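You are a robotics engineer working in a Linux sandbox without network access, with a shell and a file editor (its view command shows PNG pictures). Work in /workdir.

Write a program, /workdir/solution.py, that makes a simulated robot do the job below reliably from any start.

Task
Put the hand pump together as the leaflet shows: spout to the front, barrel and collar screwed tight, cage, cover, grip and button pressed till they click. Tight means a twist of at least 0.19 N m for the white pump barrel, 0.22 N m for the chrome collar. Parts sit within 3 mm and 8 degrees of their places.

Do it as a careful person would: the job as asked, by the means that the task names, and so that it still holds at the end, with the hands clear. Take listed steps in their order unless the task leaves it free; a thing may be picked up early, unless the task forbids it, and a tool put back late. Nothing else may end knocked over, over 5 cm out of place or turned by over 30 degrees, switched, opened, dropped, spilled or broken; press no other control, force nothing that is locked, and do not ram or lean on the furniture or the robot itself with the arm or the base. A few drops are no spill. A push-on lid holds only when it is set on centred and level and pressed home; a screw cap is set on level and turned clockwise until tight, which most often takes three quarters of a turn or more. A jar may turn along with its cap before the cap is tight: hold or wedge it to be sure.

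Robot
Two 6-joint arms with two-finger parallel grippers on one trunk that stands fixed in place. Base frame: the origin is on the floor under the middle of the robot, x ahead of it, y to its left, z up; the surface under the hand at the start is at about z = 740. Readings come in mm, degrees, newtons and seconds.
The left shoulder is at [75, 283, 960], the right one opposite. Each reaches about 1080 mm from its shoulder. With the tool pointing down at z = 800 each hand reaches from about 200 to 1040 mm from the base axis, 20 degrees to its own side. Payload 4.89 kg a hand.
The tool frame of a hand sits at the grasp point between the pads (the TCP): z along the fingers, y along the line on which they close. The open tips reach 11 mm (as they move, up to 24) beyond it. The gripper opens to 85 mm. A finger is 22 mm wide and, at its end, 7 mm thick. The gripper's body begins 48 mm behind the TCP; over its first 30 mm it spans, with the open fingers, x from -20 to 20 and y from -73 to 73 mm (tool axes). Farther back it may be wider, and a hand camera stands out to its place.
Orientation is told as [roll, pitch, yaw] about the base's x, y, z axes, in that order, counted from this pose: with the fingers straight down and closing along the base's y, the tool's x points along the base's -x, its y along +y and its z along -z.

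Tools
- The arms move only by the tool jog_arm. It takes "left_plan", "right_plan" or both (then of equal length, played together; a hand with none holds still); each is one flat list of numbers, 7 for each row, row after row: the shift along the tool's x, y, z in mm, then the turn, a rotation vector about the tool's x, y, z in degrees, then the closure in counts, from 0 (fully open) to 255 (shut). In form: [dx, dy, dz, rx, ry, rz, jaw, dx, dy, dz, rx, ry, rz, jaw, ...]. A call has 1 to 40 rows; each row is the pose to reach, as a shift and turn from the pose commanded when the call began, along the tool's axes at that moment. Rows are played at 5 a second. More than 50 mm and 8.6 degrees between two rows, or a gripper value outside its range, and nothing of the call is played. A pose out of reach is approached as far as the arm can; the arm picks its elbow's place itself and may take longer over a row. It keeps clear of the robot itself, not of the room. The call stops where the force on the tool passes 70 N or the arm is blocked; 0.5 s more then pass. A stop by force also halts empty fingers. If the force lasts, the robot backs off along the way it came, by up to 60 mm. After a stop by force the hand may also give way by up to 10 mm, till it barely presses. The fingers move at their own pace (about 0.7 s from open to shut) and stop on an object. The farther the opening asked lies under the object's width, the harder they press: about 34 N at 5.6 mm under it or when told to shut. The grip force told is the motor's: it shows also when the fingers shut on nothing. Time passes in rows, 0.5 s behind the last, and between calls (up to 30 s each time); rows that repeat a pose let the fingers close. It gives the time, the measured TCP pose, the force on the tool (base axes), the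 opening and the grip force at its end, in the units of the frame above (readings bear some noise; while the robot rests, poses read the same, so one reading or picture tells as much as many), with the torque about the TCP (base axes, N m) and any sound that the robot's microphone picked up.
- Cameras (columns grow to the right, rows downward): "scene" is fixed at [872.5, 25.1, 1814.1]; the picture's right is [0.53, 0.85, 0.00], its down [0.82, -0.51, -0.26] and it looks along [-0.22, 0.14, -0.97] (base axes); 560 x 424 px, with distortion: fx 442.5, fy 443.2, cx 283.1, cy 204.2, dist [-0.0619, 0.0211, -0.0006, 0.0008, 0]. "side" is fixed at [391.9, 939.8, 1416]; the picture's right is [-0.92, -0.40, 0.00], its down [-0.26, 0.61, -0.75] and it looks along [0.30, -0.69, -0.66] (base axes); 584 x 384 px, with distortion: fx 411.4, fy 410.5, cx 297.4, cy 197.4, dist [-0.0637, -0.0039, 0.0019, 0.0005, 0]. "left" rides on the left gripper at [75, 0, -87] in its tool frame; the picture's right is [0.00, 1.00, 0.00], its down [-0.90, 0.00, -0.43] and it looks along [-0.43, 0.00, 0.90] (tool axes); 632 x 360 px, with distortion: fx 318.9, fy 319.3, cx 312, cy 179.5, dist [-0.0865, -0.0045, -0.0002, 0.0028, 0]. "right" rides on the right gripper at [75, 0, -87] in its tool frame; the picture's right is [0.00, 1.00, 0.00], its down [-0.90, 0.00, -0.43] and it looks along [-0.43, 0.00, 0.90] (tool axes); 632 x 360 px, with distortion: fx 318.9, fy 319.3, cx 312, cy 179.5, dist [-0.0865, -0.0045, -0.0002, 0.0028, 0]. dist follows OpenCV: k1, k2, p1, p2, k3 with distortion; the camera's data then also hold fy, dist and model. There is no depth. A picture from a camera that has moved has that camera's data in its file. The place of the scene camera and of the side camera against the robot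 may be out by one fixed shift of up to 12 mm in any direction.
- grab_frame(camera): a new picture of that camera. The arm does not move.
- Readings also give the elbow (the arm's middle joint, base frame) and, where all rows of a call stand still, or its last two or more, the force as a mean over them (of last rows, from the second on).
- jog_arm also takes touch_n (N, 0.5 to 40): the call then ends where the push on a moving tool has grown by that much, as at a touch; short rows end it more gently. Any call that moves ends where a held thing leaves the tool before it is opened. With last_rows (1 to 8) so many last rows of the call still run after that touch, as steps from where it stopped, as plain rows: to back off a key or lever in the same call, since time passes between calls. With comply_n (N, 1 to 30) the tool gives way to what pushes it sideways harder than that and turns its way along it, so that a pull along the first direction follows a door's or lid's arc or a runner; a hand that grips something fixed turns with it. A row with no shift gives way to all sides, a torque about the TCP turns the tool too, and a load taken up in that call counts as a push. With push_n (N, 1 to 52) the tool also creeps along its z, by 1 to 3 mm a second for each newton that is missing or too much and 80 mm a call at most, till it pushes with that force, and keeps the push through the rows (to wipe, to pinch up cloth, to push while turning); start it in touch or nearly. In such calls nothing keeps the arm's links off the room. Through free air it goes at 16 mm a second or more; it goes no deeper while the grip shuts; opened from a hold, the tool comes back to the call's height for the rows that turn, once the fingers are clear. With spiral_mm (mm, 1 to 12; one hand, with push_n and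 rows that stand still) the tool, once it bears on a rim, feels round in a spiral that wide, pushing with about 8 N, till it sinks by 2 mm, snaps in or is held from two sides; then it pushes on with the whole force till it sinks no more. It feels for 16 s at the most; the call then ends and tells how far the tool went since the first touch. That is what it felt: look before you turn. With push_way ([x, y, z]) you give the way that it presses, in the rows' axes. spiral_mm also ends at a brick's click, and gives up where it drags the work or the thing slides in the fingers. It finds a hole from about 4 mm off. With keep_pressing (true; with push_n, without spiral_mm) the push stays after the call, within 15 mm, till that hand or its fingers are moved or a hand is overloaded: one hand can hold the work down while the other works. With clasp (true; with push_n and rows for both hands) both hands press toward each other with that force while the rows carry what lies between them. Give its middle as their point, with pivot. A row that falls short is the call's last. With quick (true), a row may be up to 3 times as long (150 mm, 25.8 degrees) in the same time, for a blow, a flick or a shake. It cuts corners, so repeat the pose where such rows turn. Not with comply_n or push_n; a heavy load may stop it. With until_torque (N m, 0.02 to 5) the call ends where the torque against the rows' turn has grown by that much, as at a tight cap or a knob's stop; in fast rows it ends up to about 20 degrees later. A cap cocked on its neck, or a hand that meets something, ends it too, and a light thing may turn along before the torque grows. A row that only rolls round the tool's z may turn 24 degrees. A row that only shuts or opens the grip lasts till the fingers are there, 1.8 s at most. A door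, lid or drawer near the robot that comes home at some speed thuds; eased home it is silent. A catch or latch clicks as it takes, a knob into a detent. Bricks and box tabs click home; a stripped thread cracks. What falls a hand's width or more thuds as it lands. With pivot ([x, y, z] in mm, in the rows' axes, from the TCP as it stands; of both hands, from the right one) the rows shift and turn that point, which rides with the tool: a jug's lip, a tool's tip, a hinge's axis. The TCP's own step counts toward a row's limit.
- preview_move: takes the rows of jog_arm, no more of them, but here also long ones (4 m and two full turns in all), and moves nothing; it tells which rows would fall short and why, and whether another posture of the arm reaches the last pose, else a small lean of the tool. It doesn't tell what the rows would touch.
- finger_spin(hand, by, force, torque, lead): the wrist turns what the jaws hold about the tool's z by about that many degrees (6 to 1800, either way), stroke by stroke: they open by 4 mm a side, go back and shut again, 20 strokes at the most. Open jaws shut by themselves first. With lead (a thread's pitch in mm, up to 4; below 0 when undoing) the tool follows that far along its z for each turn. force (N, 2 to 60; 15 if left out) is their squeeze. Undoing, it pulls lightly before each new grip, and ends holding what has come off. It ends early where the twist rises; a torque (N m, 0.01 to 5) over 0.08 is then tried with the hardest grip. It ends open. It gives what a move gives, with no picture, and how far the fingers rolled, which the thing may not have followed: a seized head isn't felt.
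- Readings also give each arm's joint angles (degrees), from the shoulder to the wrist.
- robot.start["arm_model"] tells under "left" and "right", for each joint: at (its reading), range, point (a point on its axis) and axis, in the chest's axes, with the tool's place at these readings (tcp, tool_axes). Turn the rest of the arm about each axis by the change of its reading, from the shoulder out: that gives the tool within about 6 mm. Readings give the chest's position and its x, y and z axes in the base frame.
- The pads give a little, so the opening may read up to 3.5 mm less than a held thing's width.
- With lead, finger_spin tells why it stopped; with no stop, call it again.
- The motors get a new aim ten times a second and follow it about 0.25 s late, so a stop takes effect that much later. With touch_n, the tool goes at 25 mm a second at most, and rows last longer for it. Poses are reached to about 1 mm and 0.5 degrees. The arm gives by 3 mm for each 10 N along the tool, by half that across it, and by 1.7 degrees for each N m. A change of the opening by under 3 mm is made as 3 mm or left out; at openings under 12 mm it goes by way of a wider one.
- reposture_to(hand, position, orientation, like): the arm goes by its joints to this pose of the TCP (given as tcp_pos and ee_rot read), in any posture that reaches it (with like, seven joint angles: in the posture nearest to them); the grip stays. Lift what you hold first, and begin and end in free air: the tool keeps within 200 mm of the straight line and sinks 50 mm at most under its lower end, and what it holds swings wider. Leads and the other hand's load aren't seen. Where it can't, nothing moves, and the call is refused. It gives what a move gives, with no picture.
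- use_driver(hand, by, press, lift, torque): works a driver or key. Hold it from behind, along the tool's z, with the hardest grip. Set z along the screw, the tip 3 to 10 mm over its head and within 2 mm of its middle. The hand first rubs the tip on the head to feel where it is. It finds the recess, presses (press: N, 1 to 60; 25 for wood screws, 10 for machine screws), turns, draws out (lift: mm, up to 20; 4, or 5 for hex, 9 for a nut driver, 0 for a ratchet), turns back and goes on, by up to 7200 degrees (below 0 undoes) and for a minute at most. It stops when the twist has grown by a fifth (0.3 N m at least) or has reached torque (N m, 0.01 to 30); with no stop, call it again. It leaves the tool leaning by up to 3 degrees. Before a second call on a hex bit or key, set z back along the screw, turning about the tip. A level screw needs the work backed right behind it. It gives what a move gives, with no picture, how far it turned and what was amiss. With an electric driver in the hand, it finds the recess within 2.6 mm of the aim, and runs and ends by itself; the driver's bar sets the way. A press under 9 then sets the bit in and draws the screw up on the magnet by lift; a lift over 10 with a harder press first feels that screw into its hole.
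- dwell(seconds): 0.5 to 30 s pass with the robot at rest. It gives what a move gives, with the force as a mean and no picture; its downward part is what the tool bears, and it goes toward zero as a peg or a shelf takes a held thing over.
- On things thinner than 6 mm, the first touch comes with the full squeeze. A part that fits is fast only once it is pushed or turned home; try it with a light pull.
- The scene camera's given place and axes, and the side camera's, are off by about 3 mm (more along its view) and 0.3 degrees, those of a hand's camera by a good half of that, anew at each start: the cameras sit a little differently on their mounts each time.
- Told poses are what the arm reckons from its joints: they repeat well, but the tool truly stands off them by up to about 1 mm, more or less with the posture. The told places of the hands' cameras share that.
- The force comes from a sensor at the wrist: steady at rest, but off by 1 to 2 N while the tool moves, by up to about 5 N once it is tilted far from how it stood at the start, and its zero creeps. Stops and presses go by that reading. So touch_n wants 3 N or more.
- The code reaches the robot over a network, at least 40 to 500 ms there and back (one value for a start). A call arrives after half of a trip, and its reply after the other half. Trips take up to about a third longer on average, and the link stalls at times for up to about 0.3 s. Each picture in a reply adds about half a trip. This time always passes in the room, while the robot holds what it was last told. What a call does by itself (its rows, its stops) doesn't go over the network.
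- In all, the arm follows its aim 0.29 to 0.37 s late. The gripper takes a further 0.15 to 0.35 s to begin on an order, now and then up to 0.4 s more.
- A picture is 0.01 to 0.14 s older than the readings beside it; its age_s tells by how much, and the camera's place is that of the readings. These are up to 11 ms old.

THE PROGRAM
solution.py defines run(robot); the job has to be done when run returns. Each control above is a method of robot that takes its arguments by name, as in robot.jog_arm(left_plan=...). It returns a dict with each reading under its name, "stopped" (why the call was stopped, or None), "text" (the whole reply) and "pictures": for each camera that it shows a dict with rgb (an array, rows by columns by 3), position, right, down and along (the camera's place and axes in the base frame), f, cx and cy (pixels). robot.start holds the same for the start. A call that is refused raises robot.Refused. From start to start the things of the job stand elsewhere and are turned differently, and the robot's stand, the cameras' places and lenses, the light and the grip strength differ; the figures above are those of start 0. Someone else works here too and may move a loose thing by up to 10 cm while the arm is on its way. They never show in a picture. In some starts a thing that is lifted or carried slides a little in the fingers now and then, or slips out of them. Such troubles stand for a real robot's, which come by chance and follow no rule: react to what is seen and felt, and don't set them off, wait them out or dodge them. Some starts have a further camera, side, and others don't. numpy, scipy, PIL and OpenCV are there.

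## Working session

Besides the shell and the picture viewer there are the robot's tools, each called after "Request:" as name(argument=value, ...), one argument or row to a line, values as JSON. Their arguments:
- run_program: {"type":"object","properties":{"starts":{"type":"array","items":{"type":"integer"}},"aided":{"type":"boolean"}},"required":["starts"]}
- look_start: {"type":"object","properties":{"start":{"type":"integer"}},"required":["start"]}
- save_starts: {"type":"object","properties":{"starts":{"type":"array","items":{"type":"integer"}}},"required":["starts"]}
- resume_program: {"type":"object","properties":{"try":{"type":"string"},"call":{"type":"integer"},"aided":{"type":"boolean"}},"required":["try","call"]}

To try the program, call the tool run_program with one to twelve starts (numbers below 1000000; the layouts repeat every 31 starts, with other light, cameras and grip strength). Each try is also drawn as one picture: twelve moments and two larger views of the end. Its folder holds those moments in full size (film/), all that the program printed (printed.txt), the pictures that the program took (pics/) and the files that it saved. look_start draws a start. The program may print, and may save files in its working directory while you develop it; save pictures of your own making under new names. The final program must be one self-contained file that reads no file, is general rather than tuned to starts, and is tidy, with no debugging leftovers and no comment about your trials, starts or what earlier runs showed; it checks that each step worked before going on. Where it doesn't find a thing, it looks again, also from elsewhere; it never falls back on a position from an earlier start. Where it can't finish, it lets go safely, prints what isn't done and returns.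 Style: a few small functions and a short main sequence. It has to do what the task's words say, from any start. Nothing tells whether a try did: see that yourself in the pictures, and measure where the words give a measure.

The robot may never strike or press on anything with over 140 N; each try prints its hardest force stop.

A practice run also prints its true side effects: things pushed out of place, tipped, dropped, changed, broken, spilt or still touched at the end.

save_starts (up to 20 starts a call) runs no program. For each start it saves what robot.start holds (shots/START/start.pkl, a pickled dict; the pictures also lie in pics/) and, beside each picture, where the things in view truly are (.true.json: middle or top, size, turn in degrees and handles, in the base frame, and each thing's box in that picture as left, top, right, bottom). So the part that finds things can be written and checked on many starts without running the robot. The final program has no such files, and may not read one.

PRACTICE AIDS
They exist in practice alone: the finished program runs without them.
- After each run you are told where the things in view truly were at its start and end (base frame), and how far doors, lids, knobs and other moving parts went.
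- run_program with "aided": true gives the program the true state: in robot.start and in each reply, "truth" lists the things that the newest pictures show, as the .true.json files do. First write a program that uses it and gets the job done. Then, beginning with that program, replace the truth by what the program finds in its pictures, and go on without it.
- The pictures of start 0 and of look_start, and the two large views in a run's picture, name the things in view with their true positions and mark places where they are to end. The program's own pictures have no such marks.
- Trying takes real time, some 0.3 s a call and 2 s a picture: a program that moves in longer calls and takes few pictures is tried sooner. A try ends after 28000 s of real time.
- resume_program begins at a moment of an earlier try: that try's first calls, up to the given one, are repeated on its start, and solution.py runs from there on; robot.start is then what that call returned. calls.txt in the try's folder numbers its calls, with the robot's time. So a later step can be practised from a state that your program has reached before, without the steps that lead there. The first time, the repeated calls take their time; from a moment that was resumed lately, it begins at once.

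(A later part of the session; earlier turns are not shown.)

```bash
cd /workdir; ls; ls src dev; wc -l src/*
```

```text
dev
pics
runs
shots
solution.py
src
start0
dev:
att.py
base0.py
build.py
byp.sh
cal0.pkl
crops.py
data.py
dbg_close.py
debug.py
ed.py
ev_close.py
ev_survey.py
fit0.py
lib.py
mkrooms.py
mock.py
mocklib.py
over.py
par.sh
quick.py
rooms
show.py
survey_test.py
t_gasket.py
t_look.py
t_torque.py
tcrops.py
truth.py
viz.py

src:
a_shapes.py
b_models.py
c_vision.py
d_find.py
e_room.py
f_arm.py
g_plan.py
h_job.py
z_main.py
  216 src/a_shapes.py
   81 src/b_models.py
  207 src/c_vision.py
  284 src/d_find.py
  139 src/e_room.py
  163 src/f_arm.py
  135 src/g_plan.py
  288 src/h_job.py
   31 src/z_main.py
 1544 total
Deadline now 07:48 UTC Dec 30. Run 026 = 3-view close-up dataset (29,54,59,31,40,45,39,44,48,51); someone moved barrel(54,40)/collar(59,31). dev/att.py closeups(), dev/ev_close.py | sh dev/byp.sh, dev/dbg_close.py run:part
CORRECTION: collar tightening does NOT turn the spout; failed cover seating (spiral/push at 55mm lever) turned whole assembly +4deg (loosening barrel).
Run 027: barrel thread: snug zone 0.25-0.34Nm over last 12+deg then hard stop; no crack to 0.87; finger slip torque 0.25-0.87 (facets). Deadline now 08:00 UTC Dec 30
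```

```bash
cd /workdir; cat src/a_shapes.py src/b_models.py src/c_vision.py
```

```text
"""Puts the hand pump together: the left hand fits the parts, the right hand fetches far ones."""
import contextlib
import dataclasses
import functools
import itertools

import cv2
import numpy as np
from scipy.spatial import ConvexHull
from scipy.spatial.transform import Rotation

TABLE = 740.0
UP = np.array([0.0, 0.0, 1.0])
DOWN = np.diag([-1.0, 1.0, -1.0])


class Trouble(Exception):
    """A step did not work."""


class Lost(Exception):
    """A part is nowhere to be seen."""


# ---------------------------------------------------------------- geometry

def norm(v):
    return np.linalg.norm(v, axis=-1)


def unit(v):
    return v / np.maximum(norm(v), 1e-9)[..., None]


def turn(degrees):
    """Rotation matrices of rotation vectors."""
    degrees = np.array(degrees, float)
    return Rotation.from_rotvec(degrees.reshape(-1, 3), degrees=True).as_matrix().reshape(degrees.shape + (3,))


def about(axis, degrees):
    return turn(np.multiply.outer(degrees, np.eye(3)["xyz".index(axis)]))


def angle(a, b):
    return np.degrees(np.arctan2(norm(np.cross(a, b)), np.sum(a * b, -1)))


def pose(position, rotation=np.eye(3)):
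    """4 x 4 poses; positions and rotations may be stacks."""
    position, rotation = np.asarray(position, float), np.asarray(rotation, float)
    T = np.zeros(np.broadcast_shapes(position.shape[:-1], rotation.shape[:-2]) + (4, 4))
    T[..., :3, :3], T[..., :3, 3], T[..., 3, 3] = rotation, position, 1
    return T


def shifted(T, by):
    return pose(T[..., :3, 3] + by, T[..., :3, :3])


def backed(T, by):
    """A tool pose drawn back along the fingers."""
    return shifted(T, -by * T[..., :3, 2])


def tilt(T):
    return angle(T[..., :3, 2], UP)


def departure(T, origin):
    """The shift and turn that lead from the origin to a pose, along the outer axes."""
    return np.r_[T[:3, 3] - origin[:3, 3], Rotation.from_matrix(T[:3, :3] @ origin[:3, :3].T).as_rotvec(degrees=True)]


def carry(T, points):
    """Points given in the frame T, told in the outer frame."""
    return np.asarray(points, float) @ np.swapaxes(T[..., :3, :3], -1, -2) + (T[..., None, :3, 3] if T.ndim > 2 else T[:3, 3])


def into(T, points):
    return (points - T[:3, 3]) @ T[:3, :3]


def grid(*axes):
    return np.array(list(itertools.product(*axes)), float)


class Tube:
    """A hollow or solid cylinder along z."""

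    def __init__(self, inner, outer, low, high, x=0.0):
        self.inner, self.outer, self.low, self.high = inner, outer, low, high
        self.origin = np.array([x, 0.0, 0.0])
        self.corners = np.vstack([self.circle(outer, z, 12)[0] for z in (low, high)])

    def circle(self, radius, z, count):
        a = np.arange(count) * 2 * np.pi / count
        out = np.array([np.cos(a), np.sin(a), 0 * a]).T
        return self.origin + z * UP + radius * out, out[:, [1, 0, 2]] * [-1, 1, 1]

    def rims(self):
        return [(self.origin[0], r, z) for r in (self.inner, self.outer) if r for z in (self.low, self.high)]

    def distance(self, P):
        r = np.hypot(P[..., 0] - self.origin[0], P[..., 1])
        side = np.maximum(r - self.outer, self.inner - r) if self.inner else r - self.outer
        end = np.maximum(P[..., 2] - self.high, self.low - P[..., 2])
        return np.hypot(np.maximum(side, 0), np.maximum(end, 0)) + np.minimum(np.maximum(side, end), 0)

    def blocks(self, P, eye, slack):
        """Whether the body, less some slack, lies between the points and the eye."""
        D, P = eye - P, P - self.origin
        ends = np.sort(np.subtract.outer([self.low + slack, self.high - slack], P[:, 2]) / (D[:, 2] + 1e-9), 0)
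        first, last = np.maximum(ends[0], 0), np.minimum(ends[1], 1)
        nearest = np.clip(-np.sum(P[:, :2] * D[:, :2], 1) / (np.sum(D[:, :2] ** 2, 1) + 1e-9), first, last)
        r = [norm(P[:, :2] + t[:, None] * D[:, :2]) for t in (nearest, first, last)]
        return (first < last) & (r[0] < self.outer - slack) & (np.maximum(r[1], r[2]) > self.inner + slack * bool(self.inner))

    def outline(self, eye, step, joints):
        lines = [self.circle(r, z, int(2 * np.pi * r / step) + 4) for x, r, z in self.rims() if (x, r, z) not in joints]
        x, y = (eye - self.origin)[:2]
        if np.hypot(x, y) > self.outer:
            z = np.arange(self.low + step / 2, self.high, step)
            for a in np.arctan2(y, x) + np.array([-1, 1]) * np.arccos(self.outer / np.hypot(x, y)):
                lines.append((self.origin + np.c_[0 * z + self.outer * np.cos(a), 0 * z + self.outer * np.sin(a), z], np.outer(0 * z + 1, UP)))
        return lines


class Sphere:
    def __init__(self, radius):
        self.radius, self.middle = radius, UP * radius
        self.corners = self.middle + radius * unit(grid((-1, 0, 1), (-1, 0, 1), (-1, 0, 1)))

    def rims(self):
        return []

    def distance(self, P):
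        return norm(P - self.middle) - self.radius

    def blocks(self, P, eye, slack):
        D = eye - P
        t = np.clip(np.sum((self.middle - P) * D, 1) / np.sum(D * D, 1), 0, 1)
        return self.distance(P + t[:, None] * D) < -slack

    def outline(self, eye, step, joints):
        sight, sine = unit(eye - self.middle), self.radius / norm(eye - self.middle)
        u = unit(np.cross(sight, [0.3, 0.5, 0.8]))
        a = np.arange(0, 2 * np.pi, step / self.radius)
        out = np.outer(np.cos(a), u) + np.outer(np.sin(a), np.cross(sight, u))
        return [(self.middle + self.radius * (sine * sight + np.sqrt(1 - sine ** 2) * out), np.cross(sight, out))]


class Hull:
    """The convex body round some corners."""

    def __init__(self, corners):
        self.corners = np.asarray(corners, float)
        hull = ConvexHull(self.corners)
        self.planes = np.unique(hull.equations.round(6), axis=0)
        self.edges = [self.corners[np.delete(hull.simplices[i], k)] for (i, k), j in np.ndenumerate(hull.neighbors)
                      if i < j and hull.equations[i, :3] @ hull.equations[j, :3] < 0.99]

    def rims(self):
        return []

    def distance(self, P):
        return np.max(P @ self.planes[:, :3].T + self.planes[:, 3], -1)

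    def blocks(self, P, eye, slack):
        rate = (eye - P) @ self.planes[:, :3].T + 1e-9
        t = -(P @ self.planes[:, :3].T + self.planes[:, 3] + slack) / rate
        return np.where(rate < 0, t, 0).max(1).clip(0) < np.where(rate > 0, t, 1).min(1).clip(None, 1)

    def outline(self, eye, step, joints):
        lines = []
        for a, b in self.edges:
            t = np.arange(step / 2, norm(b - a), step)
            lines.append((a + np.outer(t, unit(b - a)), np.outer(0 * t + 1, unit(b - a))))
        return lines


def box(xs, ys, zs):
    return Hull(grid(xs, ys, zs))


class Shape:
    """A rigid thing made of simple bodies."""

    def __init__(self, *bodies):
        self.bodies = bodies
        self.corners = np.vstack([b.corners for b in bodies])
        self.middle = (self.corners.min(0) + self.corners.max(0)) / 2
        self.radius = norm(self.corners - self.middle).max()
        self.height = self.corners[:, 2].max()
        rims = [rim for b in bodies for rim in b.rims()]
        self.joints = {rim for rim in rims if rims.count(rim) > 1}

    def distance(self, P):
        return np.min([b.distance(P) for b in self.bodies], 0)

    def skin(self):
        """Points spread at random over the surface, and the normals there."""
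        P = np.random.default_rng(0).uniform(self.corners.min(0) - 1, self.corners.max(0) + 1, (30000, 3))
        P = P[abs(self.distance(P) - 0.4) < 0.3][:900]
        normals = unit(np.stack([self.distance(P + 0.01 * axis) - self.distance(P) for axis in np.eye(3)], 1))
        return P - self.distance(P)[:, None] * normals, normals

    def blocks(self, P, eye, slack=0.1):
        return np.any([b.blocks(P, eye, slack) for b in self.bodies], 0)

    def outline(self, eye, step):
        """Points and directions of the edges that show from the eye."""
        P, T = map(np.vstack, zip(*[line for b in self.bodies for line in b.outline(eye, step, self.joints)]))
        shows = ~self.blocks(P, eye)
        return P[shows], T[shows]


# ---------------------------------------------------------------- the things of the job

BOARD_COLOUR, WOOD, GREY, BLUE, GREEN, YELLOW, ORANGE, RED, UNSEEN = range(9)
HUES = np.array([(0, 0), (0.5, -0.33), (0.24, 0.02), (-0.1, 0.5), (-0.3, -0.4), (0.33, -0.75), (0.8, -0.55), (1.0, -0.05)])


ANY, BLACK, MATT, WHITE, CHROME = (-3, 3), (-3, -0.55), (-0.5, 0.25), (0.0, 3), (-0.5, 3)
SPOUT_SEAT, GASKET_WALL = 55.0, 24.3


@dataclasses.dataclass(eq=False)
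class Part:
    """A pump part. Its frame has the origin at its foot and z up, as it sits in the pump."""

    name: str
    colour: int
    shade: tuple  # how light it is beside the board (natural logarithm, least and most)
    shape: Shape
    width: float  # the opening of the fingers that hold it
    hold: tuple  # lowest and highest z of the stretch that they may take
    tips: float  # z of their tips while it is fitted
    seat: float  # height of its foot over the table when it is home
    proud: float  # how much higher it may stand when it is let go
    straddle: float = 0  # the opening of the fingers that push it home
    top: float = 0  # z at which they push, if that is not its very top
    twist: float = 0  # N m, if it is screwed on
    clicks: bool = False

    def __post_init__(self):
        self.coloured = Shape(self.shape.bodies[0]) if self.colour == ORANGE else self.shape
        self.thin = self.shape.height < 6
        self.top = self.top or np.ceil(self.shape.height)


BALL = Part("ball", BLUE, ANY, Shape(Sphere(7.9)), 16, (7, 9), 4.3, 61, 2.5)
CAGE = Part("cage", YELLOW, ANY, Shape(Tube(9.5, 13.1, 0, 19), Tube(0, 13.1, 19, 21.3)), 26, (1, 22), 6, 60, 3, clicks=True)
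BARREL = Part("barrel", GREY, WHITE, Shape(Tube(14.5, 20, 0, 40), Tube(14.5, 27, 40, 45), Tube(14.5, 20, 45, 90)),
              39.5, (47, 90), 62, 50, 8, straddle=26, twist=0.45)
GASKET = Part("gasket", GREY, BLACK, Shape(Tube(20.7, 28, 0, 4)), 7, (0, 4), 0.4, 95, 48, straddle=44)
SPOUT = Part("spout", GREY, CHROME, Shape(Tube(21.5, 28, 0, 28), Tube(5, 7.5, 28, 36, SPOUT_SEAT),
                                          Hull([(x, i * y, z) for x, y in ((23.5, 15), (97, 8.5)) for i in (-1, 1) for z in (0, 28)])),
             56, (0, 28), 10, 99, 3, straddle=44, top=28)
PLUNGER = Part("plunger", ORANGE, ANY, Shape(Tube(0, 13.3, 0, 10), Tube(0, 6, 10, 98)), 12, (30, 98), 72, 82, 3)
BUSH = Part("bush", GREY, MATT, Shape(Tube(6.6, 14.2, 0, 6.8), Tube(6.6, 18.5, 6.8, 15.6)), 36.7, (6.5, 16), 8.8, 133, 9, straddle=16)
SEAL = Part("seal", RED, ANY, Shape(Tube(6.5, 12.5, 0, 5)), 25, (0, 5), 0.4, 149, 33, straddle=15)
COLLAR = Part("collar", GREY, CHROME, Shape(Tube(20.5, 24, 0, 28), Tube(6.8, 24, 28, 34)), 48, (0, 34), 14, 127, 8.5, straddle=20, twist=0.45)
VALVE = Part("valve", GREEN, ANY, Shape(Tube(0, 4.3, 0, 7), Tube(0, 6.5, 7, 16.1), Tube(0, 5.1, 16.1, 17.6)), 13, (7, 17), 9.5, 127, 7)
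COVER = Part("cover", GREY, CHROME, Shape(Tube(9, 11.9, 0, 19), Tube(0, 11.8, 19, 21.6), Tube(0, 10.5, 21.6, 23)), 24, (0, 23), 9, 127, 7, clicks=True)
GRIP = Part("grip", GREY, BLACK, Shape(Tube(6.3, 23.3, 0, 12), Tube(0, 23.3, 12, 15), Tube(16.5, 23.3, 15, 20)),
            46.5, (0, 20), 5, 168, 9, top=15, clicks=True)
BUTTON = Part("button", GREY, MATT, Shape(Tube(0, 15.7, 0, 13.6)), 32, (0, 14), 7, 183, 7, clicks=True)
PARTS = (BALL, CAGE, BARREL, GASKET, SPOUT, PLUNGER, BUSH, SEAL, COLLAR, VALVE, COVER, GRIP, BUTTON)

BLOCK = Shape(box((-42, 42), (-60, 60), (0, 20)))
NECK = Shape(Tube(0, 20, 40, 50), Tube(0, 14, 50, 60), Tube(6.2, 9, 60, 64))
NUT = Shape(Hull([(23.1 * np.cos(a), 23.1 * np.sin(a), z) for a in np.arange(6) * np.pi / 3 for z in (20, 40)]),
            box((-6, 6), (-41, -20), (26, 38)))
BASE = Shape(*BLOCK.bodies, *NUT.bodies, *NECK.bodies)

BOARD = Shape(box((-150, 150), (-125, 125), (0, 8)))
NESTS = [(Shape(Tube(inner, outer, 8, top)), np.array([x, y, 0])) for x, y, inner, outer, top in
         ((-105, -80, 4.5, 8, 16), (-105, 80, 4.5, 8, 16), (-35, 80, 14, 17.5, 16), (100, -80, 13.5, 17.5, 20))]
NESTS += [(Shape(box(xs, (y - 2.5, y + 2.5), (8, 16))), np.zeros(3)) for xs, ys in
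          (((-50, -20), (-9, 9)), ((20, 50), (-13, 2.5)), ((70, 130), (45, 85))) for y in ys]
LEAFLET = Shape(Hull([(x, y, z) for x, z in ((0, 0), (0, 4), (187, 265), (193, 261), (193, 0)) for y in (-210, 210)]))


def tip_reach(width):
    """How far the finger tips stand beyond the TCP."""
    return np.sqrt(57.5 ** 2 - (width / 2 - 5.5) ** 2) - 33.2


def fingers(width):
    """The fingers and their links in the tool frame."""
    pad = [(11, 0, 0), (11, 7.5, 0), (11, 0, 38), (11, 7.5, 38)]
    back = [(8, 7, 6), (8, 10.5, 14), (8, 7, 38), (8, 13, 38)]
    link = [(19.5, 1, 39), (19.5, 12, 39), (14, 29, 46), (14, 31, 55), (19.5, 31, 90), (19.5, 7 - width / 2, 90)]
    return Shape(*[Hull([(i * x, side * (width / 2 + y), tip_reach(width) - behind) for x, y, behind in piece for i in (-1, 1)])
                   for piece in (pad, back, link) for side in (-1, 1)])


# ---------------------------------------------------------------- pictures

CAMERA = pose([75, 0, -87], np.array([[0, 1, 0], [-0.9027, 0, -0.4303], [-0.4303, 0, 0.9027]]).T)


def sample(image, uv, how=cv2.INTER_LINEAR, outside=0):
    flat = np.ascontiguousarray(uv, np.float32).reshape(-1, 2)
    rows = np.resize(flat, (len(flat) // 1024 + 1, 1024, 2))
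    out = cv2.remap(image, rows, None, how, borderMode=cv2.BORDER_CONSTANT, borderValue=outside)
    return out.reshape((-1,) + image.shape[2:])[:len(flat)].reshape(uv.shape[:-1] + image.shape[2:])


class Camera:
    """A hand camera: its place on the tool, and the hue in which it shows the board."""

    def __init__(self):
        self.mount, self.tint = CAMERA, np.zeros(2)

    def balance(self, views):
        hues = np.vstack([view.hue[::4, ::4][view.free[::4, ::4]] for view in views])
        self.tint = np.median(hues[hues[:, 0] - hues[:, 1] > 0.55], 0) - HUES[WOOD]
        for spread in (0.15, 0.08):
            near = hues[norm(hues - self.tint) < spread]
            self.tint = np.median(near, 0) if len(near) > 500 else self.tint
        for view in views:
            view.label()


class View:
    """A picture of a hand camera, with the pose of the tool and the fingers' opening."""

    def __init__(self, picture, camera, tool, width):
        self.camera, self.tool, self.fingers = camera, tool, fingers(width)
        self.focal, self.centre = np.array([picture["f"], picture["fy"]]), np.array([picture["cx"], picture["cy"]])
        self.lens = picture["dist"]
        rgb = picture["rgb"].astype(np.float32)
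        self.tones = np.sqrt(cv2.GaussianBlur(rgb, (0, 0), 0.7) / 255 + 0.01)
        logs = cv2.GaussianBlur(np.log(rgb + 2), (0, 0), 0.7)
        self.hue, self.light = logs[..., ::2] - logs[..., 1:2], logs[..., 1].copy()
        self.glare = logs.min(-1) > np.log(225)
        self.free = ~self.cover(self.fingers, tool, 2)
        self.label()

    @property
    def frame(self):
        return self.tool @ self.camera.mount

    def label(self):
        red, blue = np.moveaxis(self.hue - self.camera.tint.astype(np.float32), -1, 0)
        labels = np.argmin([(red - r) ** 2 + 0.36 * (blue - b) ** 2 for r, b in HUES.tolist()], 0)
        self.seen = np.select([~self.free, self.glare], [UNSEEN, GREY], labels).astype(np.uint8)

    def contrast(self):
        """How much of an edge runs through each pixel, from 0 to 1."""
        rise = sum(np.sum(np.gradient(self.tones, axis=axis) ** 2, -1) for axis in (0, 1))
        return cv2.GaussianBlur(rise / (rise + 0.02 ** 2) * self.free, (0, 0), 1)

    def bend(self, x, y):
        k1, k2, p1, p2 = map(float, self.lens[:4])
        r2 = np.minimum(x * x + y * y, 2.5)
        s = 1 + (k1 + k2 * r2) * r2 + 2 * p1 * y + 2 * p2 * x
        return np.stack([x * s + p2 * r2, y * s + p1 * r2], -1)

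    def project(self, points):
        frame = self.frame
        x, y, z = frame[:3, :3].T @ np.reshape(points, (-1, 3)).T - (frame[:3, 3] @ frame[:3, :3])[:, None]
        z = np.maximum(z, 1)
        return (self.bend(x / z, y / z) * self.focal + self.centre).reshape(np.shape(points)[:-1] + (2,))

    def cover(self, shape, T, grow):
        """The pixels that a shape takes up."""
        mask = np.zeros(self.light.shape, np.uint8)
        for body in shape.bodies:
            ends, t = carry(T, body.corners), np.linspace(0, 1, 6)[:, None, None, None]
            points = (ends[:, None] * t + ends[None] * (1 - t)).reshape(-1, 3)
            points = points[into(self.frame, points)[:, 2] > 15]
            if len(points):
                cv2.fillConvexPoly(mask, cv2.convexHull(self.project(points).round().clip(-2e3, 2e3).astype(np.int32)), 1)
        return cv2.dilate(mask, np.ones((2 * grow + 1, 2 * grow + 1))) > 0

    def colours(self, points):
        return sample(self.seen, self.project(points), cv2.INTER_NEAREST, UNSEEN)

    def lightness(self, points):
        return sample(self.light, self.project(points), outside=5)

    def scale(self, point):
        """Millimetres to a pixel at a point."""
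        return norm(point - self.frame[:3, 3]) / self.focal[0]

    def outline(self, shape, T, border, hiding=()):
        """The points of a shape's outline that show, with their pixels and the normals in the picture."""
        eye, middle = self.frame[:3, 3], carry(T, shape.middle)
        P, along = shape.outline(into(T, eye), max(2.2 * self.scale(middle), shape.radius / 25))
        P, along = carry(T, P), along @ T[:3, :3].T
        uv = self.project(P)
        shows = np.all((uv > border) & (uv < np.array(self.light.shape[::-1]) - border - 1), 1)
        for other, where in hiding:
            shows &= ~other.blocks(into(where, P), into(where, eye))
        if not self.clear(uv[shows]):
            shows &= ~self.fingers.blocks(into(self.tool, P), into(self.tool, eye), -0.5)
        P, uv = P[shows], uv[shows]
        return P, uv, unit(self.project(P + 0.1 * along[shows]) - uv)[:, ::-1] * [1, -1]

    def overlay(self, shape, T, shifts):
        """How well the outline lies on edges after each of some shifts of the shape."""
        P, _, normal = self.outline(shape, T, 2)
        uv = self.project(P + shifts[:, None])
        rise = np.sum((sample(self.tones, uv + 0.6 * normal) - sample(self.tones, uv - 0.6 * normal)) ** 2, -1)
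        return np.sum(rise / (rise + 0.03 ** 2), 1) / (len(P) + 1)

    def edges(self, shape, T, reach, hiding):
        """Looks across the shape's outline for edges: points, normals, offsets (pixels) and strengths."""
        P, uv, normal = self.outline(shape, T, reach + 2, hiding)
        steps = np.arange(-reach - 1, reach + 1.01, 0.5)
        tones = sample(self.tones, uv[:, None] + steps[:, None] * normal[:, None])
        rise = norm(tones[:, 2:] - tones[:, :-2])
        peaks = rise[:, 1:-1] * (rise[:, 1:-1] >= np.maximum(rise[:, 2:], rise[:, :-2]))
        k = np.argmax(np.sqrt(peaks) * np.exp(-0.7 * (steps[2:-2] / reach) ** 2), 1)
        before, at, after = (rise[np.arange(len(k)), k + i] for i in range(3))
        offset = steps[k + 2] + (0.25 * (after - before) / np.maximum(2 * at - before - after, 1e-6)).clip(-0.5, 0.5)
        strength = peaks[np.arange(len(k)), k] ** 2
        return P, normal, offset, strength / (strength + 0.02 ** 2)

    def clear(self, uv):
        return not len(uv) or self.free[uv[:, 1].astype(int), uv[:, 0].astype(int)].all()

    def sensitivity(self, P, normal):
        """Pixels along the normal for each millimetre that the points shift."""
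        uv = self.project(P)
        return np.stack([np.sum((self.project(P + 0.1 * axis) - uv) * normal, 1) for axis in np.eye(3)], 1) * 10


def nudge(T, step, pivot):
    """A pose after a small shift (mm) and turn (degrees) about a pivot."""
    R = turn(step[3:])
    return pose(pivot + step[:3] - R @ pivot, R) @ T


def levers(arms, J):
    return np.c_[J, np.radians(np.cross(arms, J))]


def edge_equations(view, shape, T, reach, hiding=()):
    """Weighted rows that tie a shift and turn of the shape to the edges in a view."""
    P, normal, offset, strength = view.edges(shape, T, reach, hiding)
    J = view.sensitivity(P, normal)
    weight = 0.5 * np.sqrt(strength / (1 + (2.5 * offset / reach) ** 2))
    return P, J * weight[:, None], offset * weight


def fit(shape, T, views, spread, reaches=(5, 4, 3, 2, 2), axes=np.eye(3), hiding=()):
    """Moves a shape onto the pictures' edges; spread is how far it may shift and turn along the axes."""
    prior = np.kron(np.eye(2), axes.T) / np.array(spread, float)[:, None]
    moved = np.zeros(6)
    for reach in reaches:
        pivot, rows, wanted = carry(T, shape.middle), [prior], [-prior @ moved]
        for view in views:
            P, J, offset = edge_equations(view, shape, T, reach, hiding)
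            rows.append(levers(P - pivot, J))
            wanted.append(offset)
        step = np.linalg.lstsq(np.vstack(rows), np.concatenate(wanted), rcond=None)[0]
        T, moved = nudge(T, step, pivot), moved + step
    return T


def centre_camera(shape, T, views):
    """Searches the sideways shifts of a thing and of the camera on its hand that suit views from all round."""
    span, options = np.arange(-14, 14.1, 0.7), grid(*[np.arange(-7, 7.1, 1)] * 4)
    score = 0
    for view in views:
        scores = view.overlay(shape, T, grid(span, span, [0])).reshape(len(span), -1).astype(np.float32)
        shifts = options[:, :2] - options[:, 2:] @ view.tool[:2, :2].T
        score = score + sample(cv2.GaussianBlur(scores, (0, 0), 0.7), (shifts[:, ::-1] - span[0]) / 0.7)
    thing, camera = np.c_[options[score.argmax()].reshape(2, 2), np.zeros(2)]
    views[0].camera.mount = shifted(views[0].camera.mount, camera)
    return shifted(T, thing)


def calibrate(shapes, poses, views, reaches):
    """Fits the cameras' mounts together with the poses of things that stand on the table."""
    cameras = list(dict.fromkeys(view.camera for view in views))
    prior = np.diag(1 / np.array([2, 2, 2, 0.2, 0.2, 0.2] * len(cameras) + [20, 20, 0.1, 0.02, 0.02, 10] * len(shapes)))
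    for reach in reaches:
        moved = [departure(camera.mount, CAMERA) for camera in cameras] + [np.eye(6)[2] * (T[2, 3] - TABLE) for T in poses]
        rows, wanted = [prior], [-prior @ np.concatenate(moved)]
        for view, (k, shape) in itertools.product(views, enumerate(shapes)):
            P, J, offset = edge_equations(view, shape, poses[k], reach)
            row, on_tool = np.zeros((len(P), len(moved), 6)), J @ view.tool[:3, :3]
            row[:, len(cameras) + k] = levers(P - poses[k][:3, 3], J)
            row[:, cameras.index(view.camera)] = -levers(into(view.tool, P) - view.camera.mount[:3, 3], on_tool)
            rows.append(row.reshape(-1, len(prior)))
            wanted.append(offset)
        steps = np.linalg.lstsq(np.vstack(rows), np.concatenate(wanted), rcond=None)[0].reshape(-1, 6)
        for camera, step in zip(cameras, steps):
            camera.mount = nudge(camera.mount, step, camera.mount[:3, 3])
        poses = [nudge(T, step, T[:3, 3]) for T, step in zip(poses, steps[len(cameras):])]
    return poses


def edge_support(shape, T, views, hiding=()):
    """The share of the outline that lies on edges of the pictures."""
    found = [view.edges(shape, T, 2, hiding)[2:] for view in views]
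    hits = np.concatenate([strength * np.exp(-(offset / 1.2) ** 2) for offset, strength in found] + [np.zeros(10)])
    return hits.mean()
```

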